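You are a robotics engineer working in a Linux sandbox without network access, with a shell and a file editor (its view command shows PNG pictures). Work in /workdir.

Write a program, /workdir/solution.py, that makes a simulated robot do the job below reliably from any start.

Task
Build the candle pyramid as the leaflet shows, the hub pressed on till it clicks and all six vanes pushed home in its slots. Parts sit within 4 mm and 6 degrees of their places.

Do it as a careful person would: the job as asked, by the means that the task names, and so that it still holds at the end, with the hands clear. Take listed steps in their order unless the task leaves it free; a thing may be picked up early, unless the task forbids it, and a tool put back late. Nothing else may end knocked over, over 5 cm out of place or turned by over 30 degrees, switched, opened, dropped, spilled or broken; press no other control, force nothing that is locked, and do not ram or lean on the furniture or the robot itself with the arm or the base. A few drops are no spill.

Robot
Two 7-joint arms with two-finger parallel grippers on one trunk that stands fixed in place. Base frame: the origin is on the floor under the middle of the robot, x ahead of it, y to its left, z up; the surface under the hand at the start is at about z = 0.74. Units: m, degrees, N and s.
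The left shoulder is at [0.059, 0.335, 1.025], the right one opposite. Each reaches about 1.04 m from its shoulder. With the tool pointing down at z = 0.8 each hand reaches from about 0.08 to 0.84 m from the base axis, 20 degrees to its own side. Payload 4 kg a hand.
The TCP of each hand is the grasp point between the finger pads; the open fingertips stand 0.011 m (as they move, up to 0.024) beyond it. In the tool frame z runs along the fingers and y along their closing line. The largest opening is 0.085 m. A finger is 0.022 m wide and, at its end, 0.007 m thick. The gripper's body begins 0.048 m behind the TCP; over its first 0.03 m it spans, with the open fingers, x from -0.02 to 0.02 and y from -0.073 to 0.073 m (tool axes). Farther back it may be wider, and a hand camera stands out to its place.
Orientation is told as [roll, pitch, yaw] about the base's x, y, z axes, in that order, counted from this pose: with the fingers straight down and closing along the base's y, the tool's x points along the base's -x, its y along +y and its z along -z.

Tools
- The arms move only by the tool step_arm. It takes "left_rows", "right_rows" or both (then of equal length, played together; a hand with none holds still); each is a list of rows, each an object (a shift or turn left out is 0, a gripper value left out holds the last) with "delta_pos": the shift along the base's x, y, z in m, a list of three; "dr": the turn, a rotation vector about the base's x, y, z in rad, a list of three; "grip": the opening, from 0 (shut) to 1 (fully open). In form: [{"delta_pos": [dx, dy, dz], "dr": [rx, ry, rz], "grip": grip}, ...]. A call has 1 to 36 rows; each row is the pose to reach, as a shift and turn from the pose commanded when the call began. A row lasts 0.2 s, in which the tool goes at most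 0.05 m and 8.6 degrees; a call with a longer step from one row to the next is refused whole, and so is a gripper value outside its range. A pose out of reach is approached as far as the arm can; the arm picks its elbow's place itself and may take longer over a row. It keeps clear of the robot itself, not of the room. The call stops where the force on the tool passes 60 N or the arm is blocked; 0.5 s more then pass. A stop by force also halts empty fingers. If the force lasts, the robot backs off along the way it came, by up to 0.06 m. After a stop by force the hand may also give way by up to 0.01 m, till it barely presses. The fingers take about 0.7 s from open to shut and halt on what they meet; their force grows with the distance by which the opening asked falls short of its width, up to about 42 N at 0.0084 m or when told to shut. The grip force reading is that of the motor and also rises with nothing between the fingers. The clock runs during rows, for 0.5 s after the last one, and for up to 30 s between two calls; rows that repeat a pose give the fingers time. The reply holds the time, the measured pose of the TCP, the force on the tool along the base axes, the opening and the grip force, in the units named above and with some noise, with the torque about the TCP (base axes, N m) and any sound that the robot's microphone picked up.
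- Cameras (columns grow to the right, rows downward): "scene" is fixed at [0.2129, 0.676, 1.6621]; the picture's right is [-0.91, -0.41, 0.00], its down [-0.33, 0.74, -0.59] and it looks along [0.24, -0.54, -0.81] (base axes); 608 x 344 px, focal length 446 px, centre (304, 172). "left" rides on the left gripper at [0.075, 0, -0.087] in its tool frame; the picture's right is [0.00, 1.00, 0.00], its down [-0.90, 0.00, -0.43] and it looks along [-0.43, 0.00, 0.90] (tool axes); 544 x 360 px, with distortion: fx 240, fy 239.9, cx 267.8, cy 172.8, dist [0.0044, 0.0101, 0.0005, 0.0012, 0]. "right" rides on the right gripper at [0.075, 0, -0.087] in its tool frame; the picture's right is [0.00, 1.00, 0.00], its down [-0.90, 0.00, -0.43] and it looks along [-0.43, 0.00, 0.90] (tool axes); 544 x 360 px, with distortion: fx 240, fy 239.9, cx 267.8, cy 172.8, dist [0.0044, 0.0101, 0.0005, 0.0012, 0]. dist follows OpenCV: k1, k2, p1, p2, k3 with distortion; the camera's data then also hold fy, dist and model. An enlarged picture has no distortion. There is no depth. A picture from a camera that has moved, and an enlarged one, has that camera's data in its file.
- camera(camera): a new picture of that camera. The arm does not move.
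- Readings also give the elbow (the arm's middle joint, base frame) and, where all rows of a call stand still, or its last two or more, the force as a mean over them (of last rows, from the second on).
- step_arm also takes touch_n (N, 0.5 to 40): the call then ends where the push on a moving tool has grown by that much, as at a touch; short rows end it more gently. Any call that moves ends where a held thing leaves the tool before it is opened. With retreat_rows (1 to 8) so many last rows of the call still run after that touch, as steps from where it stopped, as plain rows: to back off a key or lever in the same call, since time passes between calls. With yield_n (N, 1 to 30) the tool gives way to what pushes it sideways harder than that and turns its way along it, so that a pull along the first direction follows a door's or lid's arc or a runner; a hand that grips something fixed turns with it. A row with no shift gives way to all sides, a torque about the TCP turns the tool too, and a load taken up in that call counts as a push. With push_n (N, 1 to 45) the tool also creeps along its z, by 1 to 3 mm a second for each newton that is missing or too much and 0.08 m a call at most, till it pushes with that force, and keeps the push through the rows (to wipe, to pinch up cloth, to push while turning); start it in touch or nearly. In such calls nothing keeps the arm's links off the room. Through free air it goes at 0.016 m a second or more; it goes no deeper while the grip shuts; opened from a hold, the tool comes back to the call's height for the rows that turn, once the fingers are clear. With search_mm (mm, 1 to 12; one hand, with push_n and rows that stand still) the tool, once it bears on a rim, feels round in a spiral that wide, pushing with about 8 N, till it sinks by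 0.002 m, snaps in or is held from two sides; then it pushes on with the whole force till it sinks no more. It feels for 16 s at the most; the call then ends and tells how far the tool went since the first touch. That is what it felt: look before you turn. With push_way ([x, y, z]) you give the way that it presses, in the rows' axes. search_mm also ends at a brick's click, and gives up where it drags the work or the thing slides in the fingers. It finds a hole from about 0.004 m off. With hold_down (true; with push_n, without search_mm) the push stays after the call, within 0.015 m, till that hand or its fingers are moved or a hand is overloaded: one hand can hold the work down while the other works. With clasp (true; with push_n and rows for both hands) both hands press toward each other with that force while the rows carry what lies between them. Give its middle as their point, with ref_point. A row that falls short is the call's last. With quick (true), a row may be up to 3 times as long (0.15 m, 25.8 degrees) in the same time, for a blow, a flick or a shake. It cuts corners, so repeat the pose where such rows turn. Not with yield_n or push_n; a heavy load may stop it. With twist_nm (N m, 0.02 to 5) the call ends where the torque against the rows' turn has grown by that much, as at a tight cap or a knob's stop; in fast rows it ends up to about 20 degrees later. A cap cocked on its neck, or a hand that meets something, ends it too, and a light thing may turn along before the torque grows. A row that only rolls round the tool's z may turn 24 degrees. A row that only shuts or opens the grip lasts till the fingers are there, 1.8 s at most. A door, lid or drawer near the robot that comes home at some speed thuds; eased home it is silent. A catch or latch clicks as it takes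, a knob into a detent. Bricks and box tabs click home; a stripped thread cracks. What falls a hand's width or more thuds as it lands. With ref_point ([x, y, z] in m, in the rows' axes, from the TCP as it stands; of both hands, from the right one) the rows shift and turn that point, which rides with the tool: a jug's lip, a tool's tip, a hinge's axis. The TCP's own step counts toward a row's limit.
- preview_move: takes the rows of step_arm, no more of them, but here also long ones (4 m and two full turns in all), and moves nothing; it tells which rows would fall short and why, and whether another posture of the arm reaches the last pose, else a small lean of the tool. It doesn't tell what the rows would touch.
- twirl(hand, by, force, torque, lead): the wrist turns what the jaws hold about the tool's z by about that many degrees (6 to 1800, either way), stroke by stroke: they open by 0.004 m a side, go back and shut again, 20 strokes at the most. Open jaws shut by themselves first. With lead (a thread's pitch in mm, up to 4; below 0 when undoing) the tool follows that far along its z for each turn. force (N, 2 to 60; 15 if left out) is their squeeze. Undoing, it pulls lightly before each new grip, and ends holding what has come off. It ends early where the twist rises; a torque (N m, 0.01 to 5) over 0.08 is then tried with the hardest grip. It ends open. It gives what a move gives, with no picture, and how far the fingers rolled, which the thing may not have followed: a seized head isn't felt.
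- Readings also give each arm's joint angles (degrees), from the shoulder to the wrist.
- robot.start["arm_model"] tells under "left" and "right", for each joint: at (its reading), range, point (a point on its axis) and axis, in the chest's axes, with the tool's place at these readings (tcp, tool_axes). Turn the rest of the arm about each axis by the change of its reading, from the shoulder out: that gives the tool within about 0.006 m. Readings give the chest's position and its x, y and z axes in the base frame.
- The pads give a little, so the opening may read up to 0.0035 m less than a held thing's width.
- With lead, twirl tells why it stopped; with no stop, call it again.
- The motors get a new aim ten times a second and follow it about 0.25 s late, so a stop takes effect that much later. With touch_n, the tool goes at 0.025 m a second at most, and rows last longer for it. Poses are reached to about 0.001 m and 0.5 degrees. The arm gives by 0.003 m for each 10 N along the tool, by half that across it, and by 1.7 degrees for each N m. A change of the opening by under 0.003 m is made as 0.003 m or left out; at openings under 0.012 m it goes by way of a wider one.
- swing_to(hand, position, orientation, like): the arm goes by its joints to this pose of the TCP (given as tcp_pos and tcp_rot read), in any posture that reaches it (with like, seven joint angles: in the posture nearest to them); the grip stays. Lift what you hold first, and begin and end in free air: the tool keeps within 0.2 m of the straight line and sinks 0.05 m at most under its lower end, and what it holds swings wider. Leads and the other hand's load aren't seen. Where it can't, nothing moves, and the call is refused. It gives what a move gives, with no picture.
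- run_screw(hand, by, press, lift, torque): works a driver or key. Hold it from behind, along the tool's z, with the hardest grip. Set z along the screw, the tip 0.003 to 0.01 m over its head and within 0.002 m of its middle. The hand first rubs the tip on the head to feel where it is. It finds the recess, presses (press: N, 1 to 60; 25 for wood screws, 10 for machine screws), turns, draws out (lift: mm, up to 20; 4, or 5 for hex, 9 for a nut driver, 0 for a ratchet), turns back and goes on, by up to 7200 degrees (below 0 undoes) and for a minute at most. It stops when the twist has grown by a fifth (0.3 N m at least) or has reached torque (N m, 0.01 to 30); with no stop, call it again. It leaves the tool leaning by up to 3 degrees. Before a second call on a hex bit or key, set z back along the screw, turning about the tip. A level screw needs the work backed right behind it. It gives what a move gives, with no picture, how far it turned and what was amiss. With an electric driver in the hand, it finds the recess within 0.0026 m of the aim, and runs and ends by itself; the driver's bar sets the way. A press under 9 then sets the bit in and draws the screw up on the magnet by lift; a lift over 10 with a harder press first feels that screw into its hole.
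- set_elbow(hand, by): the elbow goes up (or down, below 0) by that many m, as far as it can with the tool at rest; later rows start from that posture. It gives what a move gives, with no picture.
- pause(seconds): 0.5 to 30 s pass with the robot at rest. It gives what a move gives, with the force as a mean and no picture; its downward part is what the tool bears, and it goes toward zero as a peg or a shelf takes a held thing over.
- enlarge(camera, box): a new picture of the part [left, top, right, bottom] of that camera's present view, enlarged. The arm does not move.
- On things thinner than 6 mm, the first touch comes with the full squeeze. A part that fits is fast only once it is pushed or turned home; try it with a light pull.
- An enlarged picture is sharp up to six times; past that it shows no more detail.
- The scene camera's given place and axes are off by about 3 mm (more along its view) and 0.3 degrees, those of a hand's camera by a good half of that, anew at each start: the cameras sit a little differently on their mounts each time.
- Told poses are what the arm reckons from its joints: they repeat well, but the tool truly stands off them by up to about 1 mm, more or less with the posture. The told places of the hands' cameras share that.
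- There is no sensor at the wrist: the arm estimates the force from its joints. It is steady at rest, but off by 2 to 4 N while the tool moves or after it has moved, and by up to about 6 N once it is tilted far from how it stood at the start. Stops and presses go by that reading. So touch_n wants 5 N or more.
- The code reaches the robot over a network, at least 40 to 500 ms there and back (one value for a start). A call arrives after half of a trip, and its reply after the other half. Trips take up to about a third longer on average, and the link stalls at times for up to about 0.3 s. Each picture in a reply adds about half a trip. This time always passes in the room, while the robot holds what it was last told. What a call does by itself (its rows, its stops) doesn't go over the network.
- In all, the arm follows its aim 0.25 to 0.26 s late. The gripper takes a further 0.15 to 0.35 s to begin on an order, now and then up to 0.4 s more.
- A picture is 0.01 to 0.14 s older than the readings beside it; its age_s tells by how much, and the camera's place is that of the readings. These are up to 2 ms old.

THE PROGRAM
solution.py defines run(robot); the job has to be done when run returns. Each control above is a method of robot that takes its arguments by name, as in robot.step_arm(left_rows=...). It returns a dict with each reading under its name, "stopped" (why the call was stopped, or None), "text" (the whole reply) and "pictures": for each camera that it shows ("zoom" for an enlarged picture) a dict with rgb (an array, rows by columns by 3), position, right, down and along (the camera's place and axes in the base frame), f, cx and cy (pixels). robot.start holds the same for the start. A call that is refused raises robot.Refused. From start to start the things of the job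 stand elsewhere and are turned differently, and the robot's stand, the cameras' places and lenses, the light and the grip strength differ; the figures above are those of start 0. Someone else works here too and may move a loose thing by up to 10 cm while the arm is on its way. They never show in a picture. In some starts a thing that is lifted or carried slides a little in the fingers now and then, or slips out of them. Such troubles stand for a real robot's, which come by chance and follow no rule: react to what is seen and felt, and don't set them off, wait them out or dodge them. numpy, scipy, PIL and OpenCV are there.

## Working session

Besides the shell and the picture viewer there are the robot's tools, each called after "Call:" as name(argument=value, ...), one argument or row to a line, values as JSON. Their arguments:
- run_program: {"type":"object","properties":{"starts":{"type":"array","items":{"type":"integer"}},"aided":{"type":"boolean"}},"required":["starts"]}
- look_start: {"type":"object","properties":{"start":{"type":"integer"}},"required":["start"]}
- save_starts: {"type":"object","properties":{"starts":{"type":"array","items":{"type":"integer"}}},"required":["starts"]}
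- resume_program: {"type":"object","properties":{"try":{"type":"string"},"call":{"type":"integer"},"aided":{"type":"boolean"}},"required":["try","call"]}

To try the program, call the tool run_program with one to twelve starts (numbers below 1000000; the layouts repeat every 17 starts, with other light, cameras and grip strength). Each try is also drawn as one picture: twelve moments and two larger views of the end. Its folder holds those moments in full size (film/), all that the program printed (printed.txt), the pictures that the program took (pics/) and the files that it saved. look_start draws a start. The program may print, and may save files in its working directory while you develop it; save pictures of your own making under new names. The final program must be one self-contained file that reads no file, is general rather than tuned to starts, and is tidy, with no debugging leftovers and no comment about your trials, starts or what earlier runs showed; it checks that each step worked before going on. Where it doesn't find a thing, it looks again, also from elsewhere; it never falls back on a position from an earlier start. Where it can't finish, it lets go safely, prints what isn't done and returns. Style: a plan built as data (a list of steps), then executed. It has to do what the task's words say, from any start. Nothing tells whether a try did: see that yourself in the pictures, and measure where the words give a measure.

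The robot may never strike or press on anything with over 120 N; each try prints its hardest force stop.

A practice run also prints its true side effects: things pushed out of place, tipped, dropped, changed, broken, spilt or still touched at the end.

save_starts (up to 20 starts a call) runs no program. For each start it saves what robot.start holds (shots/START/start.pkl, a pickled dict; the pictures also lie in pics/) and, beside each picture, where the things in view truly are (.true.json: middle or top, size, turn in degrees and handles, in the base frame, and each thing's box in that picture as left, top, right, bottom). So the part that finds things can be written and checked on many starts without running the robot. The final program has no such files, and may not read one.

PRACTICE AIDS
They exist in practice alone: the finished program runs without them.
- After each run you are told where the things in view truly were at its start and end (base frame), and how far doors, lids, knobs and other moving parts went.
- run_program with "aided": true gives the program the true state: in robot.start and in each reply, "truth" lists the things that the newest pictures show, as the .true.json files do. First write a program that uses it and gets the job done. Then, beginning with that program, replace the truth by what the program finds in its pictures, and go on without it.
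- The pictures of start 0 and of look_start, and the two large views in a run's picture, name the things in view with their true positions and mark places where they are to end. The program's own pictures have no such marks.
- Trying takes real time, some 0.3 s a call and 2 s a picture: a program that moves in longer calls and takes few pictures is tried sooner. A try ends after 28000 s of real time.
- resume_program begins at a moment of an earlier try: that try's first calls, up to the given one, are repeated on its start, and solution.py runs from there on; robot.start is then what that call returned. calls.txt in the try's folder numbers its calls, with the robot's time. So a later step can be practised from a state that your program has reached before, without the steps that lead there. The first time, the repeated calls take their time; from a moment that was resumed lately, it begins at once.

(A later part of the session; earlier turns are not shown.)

```bash
cd /workdir; wc -l src/*.py; ls runs | tail -8
```

```text
   291 src/s1_geometry.py
   129 src/s2_shapes.py
   228 src/s3_fit.py
   232 src/s4_search.py
   257 src/s5_arms.py
   323 src/s6_cell.py
   374 src/s7_plan.py
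   700 src/s8_job.py
  2534 total
fake_starts71
fake_starts72
fake_starts73
fake_starts74
fake_starts77
fake_starts78
fake_starts79
fake_starts83
```

```bash
cd /workdir; cat src/s7*.py
```

```text
# ---------------------------------------------------------------- grasps and seats

APPROACH, LIFT = 0.07, 0.035
ROOM_TO_GRASP, ROOM_TO_LET_GO = 0.018, 0.01

Grasp = collections.namedtuple("Grasp", "pose width cost room sink", defaults=[0.0, ROOM_TO_GRASP, 0.0])
Step = collections.namedtuple("Step", "kind host seats depth pushes hover closes_in", defaults=[(), 0.034, ()])


def along_axis(height, width, depth, leans, cost=0.0):
    """Grasps across a round part at a height of its axis, which lies that deep beyond the TCP.

    Those cost more in which the hand's camera sees the part end on.
    """
    return [Grasp(backed(shift(0, 0, height * MM) @ leaning(0, lean), depth * MM), width * MM,
                  cost + abs(lean) / 45 + 1.5 * (15 < lean < 65)) for lean in leans]


def by_faces(x, y, slope, cost=0.0):
    """A grasp of a vane by its faces, from its wide end's side and with the camera toward the tang."""
    pose = shift(x * MM, y * MM, 0) @ turn("z", slope - 90) @ turn("x", -90) @ FINGERS_DOWN
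    return Grasp(backed(pose, 5 * MM), 3 * MM, cost)


def on_tips(yaw, lean, opening):
    """The tool's pose in which the lowest corner of its fingertips is at the origin."""
    return leaning(yaw, lean) @ shift(np.sign(lean) * 11 * MM, 0, -fingertip(opening))


def by_edges(pose):
    """Grasps of a vane that lies about flat, with a level closing line. The fingertips sink on till they bear.

    Where it is propped up, they reach farther round it.
    """
    roll = np.degrees(np.arctan2(pose[2, 1], pose[2, 2]))
    level, slant = turn("x", -roll), np.radians(wrapped(roll, 180))
    return [Grasp(level @ shift(x * MM, 0, -(width / 2 * abs(np.sin(slant)) + deeper) * MM) @ on_tips(yaw, lean, width * MM),
                  width * MM, cost + abs(lean) / 6 + (not deeper), sink=0.004)
            for x, width, cost in ((10, 10, 0), (42, 31, 0.5), (94, 47, 3)) if abs(slant) < 1
            for yaw in (0, 180) for lean in (0, -12, 12, -25, 25) for deeper in (0, 4)]


SLANTS = (-75, -60, -45, -30, -20, 20, 30, 45, 60, 75)
GRASPS = {
    "turntable": along_axis(165, 6, 10, (0, -20, 20)) + along_axis(120, 6, 14, (-60, -45, 45, 60), 1),
    "tree": along_axis(49, 32, 10, SLANTS) + along_axis(49, 32, 18, SLANTS, 1.5),
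    "skep": along_axis(18, 29, 14, SLANTS) + along_axis(17, 29, 18, SLANTS, 0.5) + along_axis(22, 28, 18, SLANTS, 1.5),
    "post": along_axis(144, 17, 5, (0,)) + along_axis(110, 14, 21, (-60, 60, 75, 90), 1),
    "candle": along_axis(48, 14, 10, (0, -12, -24, 12)) + along_axis(50, 14, 22, (-75, -60, 60, 75), 1),
    "cross": [Grasp(backed(shift(0, 0, 5.5 * MM) @ leaning(45, 0), depth * MM), 44 * MM, cost)
              for depth, cost in ((13, 0), (18, 1))],
    "hub": along_axis(34.5, 18, 14, (0,)) + along_axis(38, 18, 16, (-60, -45, 45, 60), 1),
    "vane": [by_faces(84, 14, 50), by_faces(86, 13, 38, 0.5), by_faces(82, 14, 62, 0.5), by_faces(86, 15, 74, 2),
             by_faces(90, 16, 84, 3)],
}

# Poses of the shut fingers with their side at a vane's end, the surest first.
PUSHERS = [by_faces(VANE_LENGTH, 0, slope).pose @ shift(-10.5 * MM, 0, -13 * MM) for slope in (81, 77, 72, 66, 60, 50)]

# Holds on the knob of the hub once it is on. Leaning, a hand reaches farther.
KNOB = 18 * MM
HOLDS = [hold for lean in (0, -12, 12, -24) for hold in along_axis(34.5 + abs(lean) / 5, KNOB / MM, 14, (lean,), abs(lean) / 30)]

# Grasps that only serve to lift a part that lies awkwardly, for the other hand or for a better place.
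LIFTS = {
    "turntable": along_axis(90, 6, 18, (-90, -70, 70, 90)),
    "tree": along_axis(49, 32, 16, (0, -95, 95, -120, 120)) + along_axis(20, 14, 21, (-105, -85, 85, 105)),
    "skep": along_axis(22, 28, 17, (0, -95, 95, -120, 120)),
    "post": along_axis(70, 14, 21, (-90, 90)),
    "candle": along_axis(16, 14, 22, (-90, 90)),
    "hub": along_axis(11, 62, 8, (-135, -110, -90, 90, 110, 135, 160, 180)),
    "cross": [],
}


def lifts(kind, pose):
    return by_edges(pose) if kind == "vane" else LIFTS[kind]


ROUND = [turn("z", yaw) for yaw in range(0, 360, 15)]


def both_ends(poses, height):
    return poses + [pose @ shift(0, 0, height * MM) @ turn("x", 180) for pose in poses]


# The turns that leave the grasped place of a part as it was.
SYMMETRIES = {"post": both_ends(ROUND, POST_LENGTH), "cross": both_ends(ROUND[::6], CROSS_TOP),
              "vane": both_ends(ROUND[:1], 0)}


def round_seats(radius, count, first, height):
    return [shift(x * MM, y * MM, height * MM) for x, y in ring(radius, count, first)]


POST_FOOT = POST_SOCKET_TOP - TENON
FIGURE_SEATS = round_seats(FIGURE_CIRCLE, 2, 0, FIGURE_SOCKET_TOP - PEG)

# The leaflet's steps: the part, what takes it, its seats there, how deep it goes in, the pushes that send it home,
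# how far in front of the seat it is sighted, and the parts that are hard to get at after it.
PLAN = [
    Step("turntable", "base", round_seats(0, 1, 0, BEARING_TOP - DISC_LOW), DISC_LOW * MM, (10,)),
    Step("tree", "turntable", FIGURE_SEATS, PEG * MM),
    Step("skep", "turntable", FIGURE_SEATS, PEG * MM),
    *4 * [Step("post", "base", round_seats(POST_CIRCLE, 4, 0, POST_FOOT), TENON * MM, (15, 24))],
    Step("cross", "base", round_seats(0, 1, 0, POST_FOOT + POST_LENGTH - TENON), 48 * MM, (15, 24), closes_in=("tree", "skep", "post")),
    *4 * [Step("candle", "base", round_seats(CUP_CIRCLE, 4, 45, 18), 16 * MM, (10, 18))],
    Step("hub", "turntable", round_seats(0, 1, 0, SHAFT_TOP - 18), 18 * MM, (20, 28, 36, 45, 45)),
    *6 * [Step("vane", "hub", [slot_frame(k) @ shift(-SLOT_DEPTH * MM) for k in range(6)], SLOT_DEPTH * MM,
               (33, 41, 41, 44, 41, 45, 45, 45), hover=0.02)],
]


def cheapest_clear(arm, tools, costs, openings, ways_out, things):
    """Yields the indices and costs of tool poses at which the hand is clear, as well as on its ways out."""
    costs = costs + arm.strain(tools)
    order = [k for k in np.argsort(costs) if costs[k] < 12]
    for first in range(0, len(order), 60):
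        batch = order[first:first + 60]
        spheres = np.concatenate([placed(np.array([tools[k], *ways_out(k)]), hand_spheres(openings[k])) for k in batch])
        gap = gaps(spheres, things).reshape(len(batch), -1).min(axis=1)
        found = sorted(zip(costs[batch] + 2 * (1 - gap / 0.008).clip(0), batch, gap))
        yield from ((k, cost) for cost, k, room in found if room > 0.0005)


class Planner(Cell):
    """Chooses grasps, seats and routes."""

    def seat_pose(self, step, seat):
        return self.first(step.host).pose @ seat if step.host else seat

    def room_at(self, spots, part):
        """How far a part is from all that rises above each of the spots."""
        others = np.concatenate([carry(thing.pose, thing.shape.surface(0.02)[0]) for thing in self.without(part)])
        return cdist(spots[:, :2], others[others[:, 2] > spots[0, 2], :2]).min(axis=1) - part.shape.reach

    def spare_places(self, holder):
        """Yields spot by spot the poses in which a held part may be laid down, away from all else and easy to grasp anew."""
        spots = np.c_[self.room.corner + self.rng.uniform(0.08, TABLE_SIZE - 0.08, (500, 2)), np.full(500, TABLE)]
        part, room = holder.held, self.room_at(spots, holder.held)
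        step, turns = next(step for step in PLAN if step.kind == part.kind), SYMMETRIES.get(part.kind, ROUND)
        rolls = [turn("x", roll) for roll in range(0, 360, 15)] if part.kind == "vane" else turns
        others = [grasp._replace(cost=8) for grasp in lifts(part.kind, np.eye(4))]
        laying = [(holder, Grasp(inverse(holder.grip), holder.width), rolls)]
        taking = [(arm, grasp, turns) for arm in self.arms for grasp in self.usable(arm, step, part) + others]

        def effort(poses, holds):
            """For each pose the cost of the easiest hold in which the hand stays above the table."""
            costs = [np.full(len(poses), 30)]
            for arm, grasp, owns in holds:
                tools = np.array(owns) @ grasp.pose
                spheres = placed(poses[0] @ tools, hand_spheres(grasp.width + ROOM_TO_GRASP / 2))
                above = (spheres[..., 2] - spheres[..., 3]).min(axis=1) > TABLE - MM
                costs += [arm.strain(poses @ backed(tool, APPROACH)) + grasp.cost for tool in tools[above]]
            return np.min(costs, axis=0)

        places = []
        for tilt in RESTS[part.kind]:
            rest = standing(turn("y", tilt) @ shift(*-part.shape.middle), part.shape, TABLE)
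            poses = np.array([upright(x, y, 0, self.rng.uniform(0, 360)) @ rest for x, y, _ in spots])
            costs = effort(poses, laying) + effort(poses, taking) - 25 * room.clip(None, 0.16) + 200 * (0.04 - room).clip(0)
            for _ in range(10):
                best = costs.argmin()
                places.append((costs[best], poses[best]))
                costs = costs + 100 * (cdist(spots, spots[[best]])[:, 0] < 0.07)
        for _, pose in sorted(places, key=lambda place: place[0]):
            yield [standing(pose @ roll, part.shape, TABLE) for roll in rolls]

    def prospects(self, part, pose):
        """How a part that is laid down so could be taken up again: 2 to be built in at once, 1 to be lifted at least, else 0.

        As it is let go it may roll a little.
        """
        step, laid, later = next(step for step in PLAN if step.kind == part.kind), Thing(part.kind, pose), copy.copy(self)
        later.things, later.arms, worst = [*self.without(part), laid], [copy.copy(arm) for arm in self.arms], 2
        for arm in later.arms:
            arm.held, arm.pose, arm.joints = None, arm.park, np.radians(PARK_JOINTS)
        for yaw in (-10, 10):
            laid.pose = moved(pose, [0.01, 0, 0], np.radians(yaw) * UP)
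            while worst and not any(next((later.shift_plans, later.direct_plans)[worst - 1](arm, step, [laid]), None) for arm in later.arms):
                worst -= 1
        return worst

    def free_seats(self, step):
        host = self.first(step.host)
        taken = [thing.pose[:2, 3] for thing in self.things if thing.built and thing.host is host and thing.kind != "turntable"]
        return [seat for seat in step.seats if all(length((host.pose @ seat)[:2, 3] - place) > 0.008 for place in taken)]

    def rotor(self):
        """The hub and the vanes in it."""
        return [self.first("hub")] + [thing for thing in self.things if thing.built and thing.kind == "vane"]

    def on_knob(self, arm, yaws):
        """The cost and the pose of a hand's easiest hold on the hub at one of the yaws."""
        holds = np.array([upright(*self.first("hub").pose[:3, 3], yaw) @ hold.pose for yaw in yaws for hold in HOLDS])
        costs = np.tile([hold.cost for hold in HOLDS], len(yaws)) + arm.strain(backed(holds, APPROACH))
        return costs.min(), holds[costs.argmin()]

    def counter_hold(self, arm, step, seat):
        """The cost and the pose of the other hand's hold on the hub, with a finger behind the knob as this one pushes."""
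        return self.on_knob(self.other(arm), [heading(self.way_out(step, seat)) + 90])

    def partner(self, arm, step, seat):
        """The other arm's body as it will be when this one comes to a seat, if it can get there."""
        other = self.other(arm)
        if step.host != "hub":
            return other.parked
        hold = self.counter_hold(arm, step, seat)[1]
        near = backed(hold, APPROACH)
        route = find_route(other, other.park, np.radians(PARK_JOINTS), near, hand_spheres(2 * KNOB), self.without(arm.held), arm.parked)
        followed = route and self.can_follow(other, route.joints, [near, hold])
        return other.body_at(hold, followed[0]) if followed else None

    def way_out(self, step, seat):
        """The direction in which a part comes out of its seat."""
        return (self.first("hub").pose @ seat)[:3, 0] if step.host == "hub" else UP

    def placements(self, arm, step, grasp, seats, things):
        """Yields the seats, with their costs, at which the hand is clear while it holds a part so."""
        tools, costs = self.seat_pose(step, np.array(seats)) @ grasp.pose, np.zeros(len(seats))
        if step.host == "hub":
            costs = 0.5 * np.array([self.counter_hold(arm, step, seat)[0] for seat in seats])

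        def ways_out(k):
            return [moved(tools[k], self.way_out(step, seats[k]) * (step.depth + step.hover) * share) for share in (0.5, 1)] + [
                backed(tools[k], APPROACH * share) for share in (0.3, 0.6, 1)]

        openings = np.full(len(tools), grasp.width + ROOM_TO_LET_GO)
        for k, cost in cheapest_clear(arm, tools, costs, openings, ways_out, things):
            yield seats[k], cost

    def choices(self, step, part):
        """All ways in which a part may sit, and what is then in the way.

        The hub can be turned to suit a vane. The base is filled from the far side.
        """
        if step.kind == "vane":
            return [yaw @ step.seats[0] @ own for yaw in ROUND for own in SYMMETRIES["vane"]], self.without(part, *self.rotor()[1:])
        turns = {"turntable": ROUND[::6], "hub": ROUND[::4]}.get(step.kind) or SYMMETRIES.get(step.kind, ROUND)
        seats = sorted(self.free_seats(step), key=lambda seat: -self.seat_pose(step, seat)[0, 3])
        return [seat @ own for seat in (seats[:1] if step.host == "base" else seats) for own in turns], self.without(part)

    def way_to_seat(self, arm, step, grasp, seats, things, start, joints, ahead=True):
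        """The seat for a part held so, the route to the pose in front of it, and their cost.

        Planning ahead, the other arm is taken to be where it will be by then, and the hub's other slots to be filled.
        """
        outline = np.r_[hand_spheres(grasp.width), load_spheres(SHAPES[step.kind], inverse(grasp.pose))]
        if ahead and step.host == "hub":
            start, joints = arm.park, np.radians(PARK_JOINTS)
        for seat, cost in itertools.islice(self.placements(arm, step, grasp, seats, things), 6):
            tool = self.seat_pose(step, seat) @ grasp.pose
            hover = moved(tool, self.way_out(step, seat) * (step.depth + step.hover))
            other = self.partner(arm, step, seat) if ahead else self.other(arm).body()
            beside = [Thing("vane", self.seat_pose(step, yaw @ seat)) for yaw in ROUND[4::4] if ahead and step.host == "hub"]
            route = other is not None and find_route(arm, start, joints, hover, outline, things + beside, other)
            if (route and between_bodies(placed(tool[None], hand_spheres(grasp.width)), other)[0] > 0
                    and self.can_follow(arm, route.joints, [hover, tool, backed(tool, APPROACH)])):
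                return seat, route, cost + route.cost
        return None

    def can_follow(self, arm, joints, corners):
        """The joint angles after straight moves from corner to corner, if the arm can make them."""
        followed = arm.follow(joints, np.concatenate([path(a, b) for a, b in zip(corners, corners[1:])]))
        return followed if followed and gaps(followed[1], self.without(*(hand.held for hand in self.arms))).min() > 0 else None

    def usable(self, arm, step, part):
        """The grasps of a part, each with the cost of building it in so."""
        grasps = []
        for grasp in GRASPS[step.kind]:
            _, cost = next(self.placements(arm, step, grasp, *self.choices(step, part)), (None, 20))
            grasps.append(grasp._replace(cost=grasp.cost + cost))
        return grasps

    def picks(self, arm, parts, grasps, tries=12, turns=None):
        """Yields the cost, the part, the grasp and the arm's pose and joint angles for ways to lift one of the parts."""
        grasps = grasps + [grasp._replace(cost=grasp.cost + 2, room=ROOM_TO_GRASP / 2) for grasp in grasps]
        options = [(part, grasp._replace(pose=own @ grasp.pose))
                   for grasp in grasps for part in parts for own in turns or SYMMETRIES.get(part.kind, ROUND)]
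        tools = np.array([part.pose @ grasp.pose for part, grasp in options])
        costs, openings = np.array([(grasp.cost, grasp.width + grasp.room) for _, grasp in options]).T
        costs += self.rng.uniform(0, min(self.failures, 2), len(costs))

        def ways_out(k):
            return [backed(tools[k], APPROACH * share) for share in (0.3, 0.6, 1)] + [moved(tools[k], UP * LIFT)]

        for k, cost in itertools.islice(cheapest_clear(arm, tools, costs, openings, ways_out, self.things), tries):
            near, lifted = backed(tools[k], APPROACH), moved(tools[k], UP * LIFT)
            route = find_route(arm, arm.pose, arm.joints, near, hand_spheres(openings[k]), self.things, self.other(arm).parked)
            after = route and self.can_follow(arm, route.joints, [near, tools[k], lifted])
            if after:
                yield cost + route.cost, *options[k], lifted, after[0]

    def direct_plans(self, arm, step, parts):
        """Yields ways to grasp one of the parts from which the same hand can build it in."""
        for cost, part, grasp, lifted, joints in self.picks(arm, parts, self.usable(arm, step, parts[0])):
            onward = self.way_to_seat(arm, step, grasp, *self.choices(step, part), lifted, joints)
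            if onward:
                across = step.host == "hub" and arm.sign * lifted[1, 3] < -0.1
                yield cost + onward[2] + 4 * across, arm, part, grasp

    def relay_plans(self, arm, step, parts):
        """Yields ways to lift one of the parts from which the other hand can take it over."""
        for cost, part, grasp, lifted, joints in self.picks(arm, parts, GRASPS[step.kind] + lifts(step.kind, parts[0].pose)):
            meeting = self.meeting(arm, step, part, grasp, lifted, joints)
            if meeting:
                yield cost + meeting[2], arm, part, grasp

    def shift_plans(self, arm, _, parts):
        """Yields ways to lift one of the parts at all."""
        for cost, part, grasp, _, _ in self.picks(arm, parts, GRASPS[parts[0].kind] + lifts(parts[0].kind, parts[0].pose), 50):
            yield cost, arm, part, grasp

    def drag_plans(self, arm, part):
        """Yields ways to draw a lying part into the open under the shut fingertips: the cost, the arm, its pose, its shift, the part's.

        Sideways a round part rolls, half as far as the hand goes and no farther than the fingertips are wide.
        """
        heart, points = carry(part.pose, heart_of(part.shape)), carry(part.pose, part.shape.surface(0.003)[0])
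        top = np.r_[heart[:2], points[cdist([heart[:2]], points[:, :2])[0] < 0.008, 2].max() + MM]
        shifts = np.array([(x, y, 0) for distance in (0.03, 0.06, 0.09) for x, y in ring(distance, 16)])
        rolls, leans = 0 * shifts, (0, -20, 20, -40, 40)
        if part.kind not in ("vane", "cross") and abs(part.pose[2, 2]) < 0.5:
            along, leans = unit(part.pose[:3, 2] * [1, 1, 0]), (0, -12, 12)
            rolls = np.outer(np.tile([-0.008, 0, 0.008], 7), np.cross(UP, along))
            shifts = np.outer(np.repeat(np.arange(-3, 4) * 0.016, 3), along) + rolls
        touches = [Grasp(inverse(part.pose) @ shift(*top) @ on_tips(yaw, lean, 0), 0, abs(lean) / 20, 0)
                   for yaw in range(0, 360, 30) for lean in leans]
        ends = heart + shifts
        costs = (np.min([[arm.strain((shift(*end) @ leaning(yaw, 0))[None])[0] for end in ends] for yaw in (0, 90)], axis=0)
                 + 20 * ~(self.room.on_table(ends, 0.06) & shifts.any(axis=1))
                 - 40 * self.room_at(ends, part).clip(None, 0.1) + self.rng.random(len(ends)))
        for cost, _, touch, lifted, joints in self.picks(arm, [part], touches, turns=ROUND[:1]):
            outline = np.r_[hand_spheres(0), load_spheres(part.shape, inverse(touch.pose))]
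            for k in np.argsort(costs)[:30]:
                tool, by = moved(part.pose @ touch.pose, -rolls[k] / 2), shifts[k] + rolls[k]
                way = np.array([moved(tool, by * share + UP * 0.004) for share in np.linspace(0.3, 1, 12)])
                if gaps(placed(way, outline), self.without(part)).min() > 0 and self.can_follow(arm, joints, [lifted, tool, way[-1]]):
                    yield cost + costs[k], arm, tool, by, shifts[k]
                    break

    def meeting(self, giver, step, part, held, start, joints):
        """The other hand's grasp of a held part, the route to where the hands meet, and their cost."""
        taker, things, rng = self.other(giver), self.without(part), np.random.default_rng(0)
        in_the_way = placed(held.pose[None], np.r_[hand_spheres(held.width), hand_spheres(held.width + ROOM_TO_LET_GO)])[0]
        grasps = [grasp._replace(pose=own @ grasp.pose) for grasp in self.usable(taker, step, part) if grasp.cost < 12
                  for own in SYMMETRIES.get(step.kind, ROUND)[::1 if step.kind == "vane" else 3]]
        grasps = [grasp for grasp in grasps if all(
            between_bodies(placed(backed(grasp.pose, back)[None], hand_spheres(grasp.width + room)), in_the_way)[0] > 0.004
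            for back, room in ((0, 0), (0, grasp.room), (APPROACH / 2, grasp.room), (APPROACH, grasp.room)))]
        if not grasps:
            return None
        poses = spins(Rotation.random(3000, rng).as_rotvec())
        poses[:, :3, 3] = rng.uniform([0.35, -0.3, 0.92], [0.6, 0.3, 1.15], (len(poses), 3))
        above_base = np.linalg.norm(poses[:, :2, 3] - self.first("base").pose[:2, 3], axis=1) < 0.2
        costs = np.array([taker.strain(poses @ grasp.pose) + grasp.cost for grasp in grasps])
        totals = costs.min(axis=0) + giver.strain(poses @ held.pose) + above_base + 3 * poses[:, 2, 3]
        outline = np.r_[hand_spheres(held.width), load_spheres(part.shape, inverse(held.pose))]
        for k in np.argsort(totals)[:10]:
            grasp, offer = grasps[costs[:, k].argmin()], poses[k] @ held.pose
            tool = poses[k] @ grasp.pose
            route = find_route(giver, start, joints, offer, outline, things, taker.parked)
            if not route or gaps(placed(np.array([offer]), outline), things)[0] < 0.02:
                continue
            body = np.r_[placed(offer[None], outline)[0], giver.link_spheres(giver.posture(route.joints)[1][None])[0]]
            way = find_route(taker, taker.park, np.radians(PARK_JOINTS), backed(tool, APPROACH),
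                             hand_spheres(grasp.width + ROOM_TO_GRASP), things, body)
            if (way and gaps(placed(tool[None], hand_spheres(WIDEST)), things)[0] > 0.02
                    and self.can_follow(taker, way.joints, [backed(tool, APPROACH), tool])
                    and self.can_follow(giver, route.joints, [offer, backed(offer, APPROACH)])):
                return grasp, route, totals[k] + route.cost + way.cost
        return None
```

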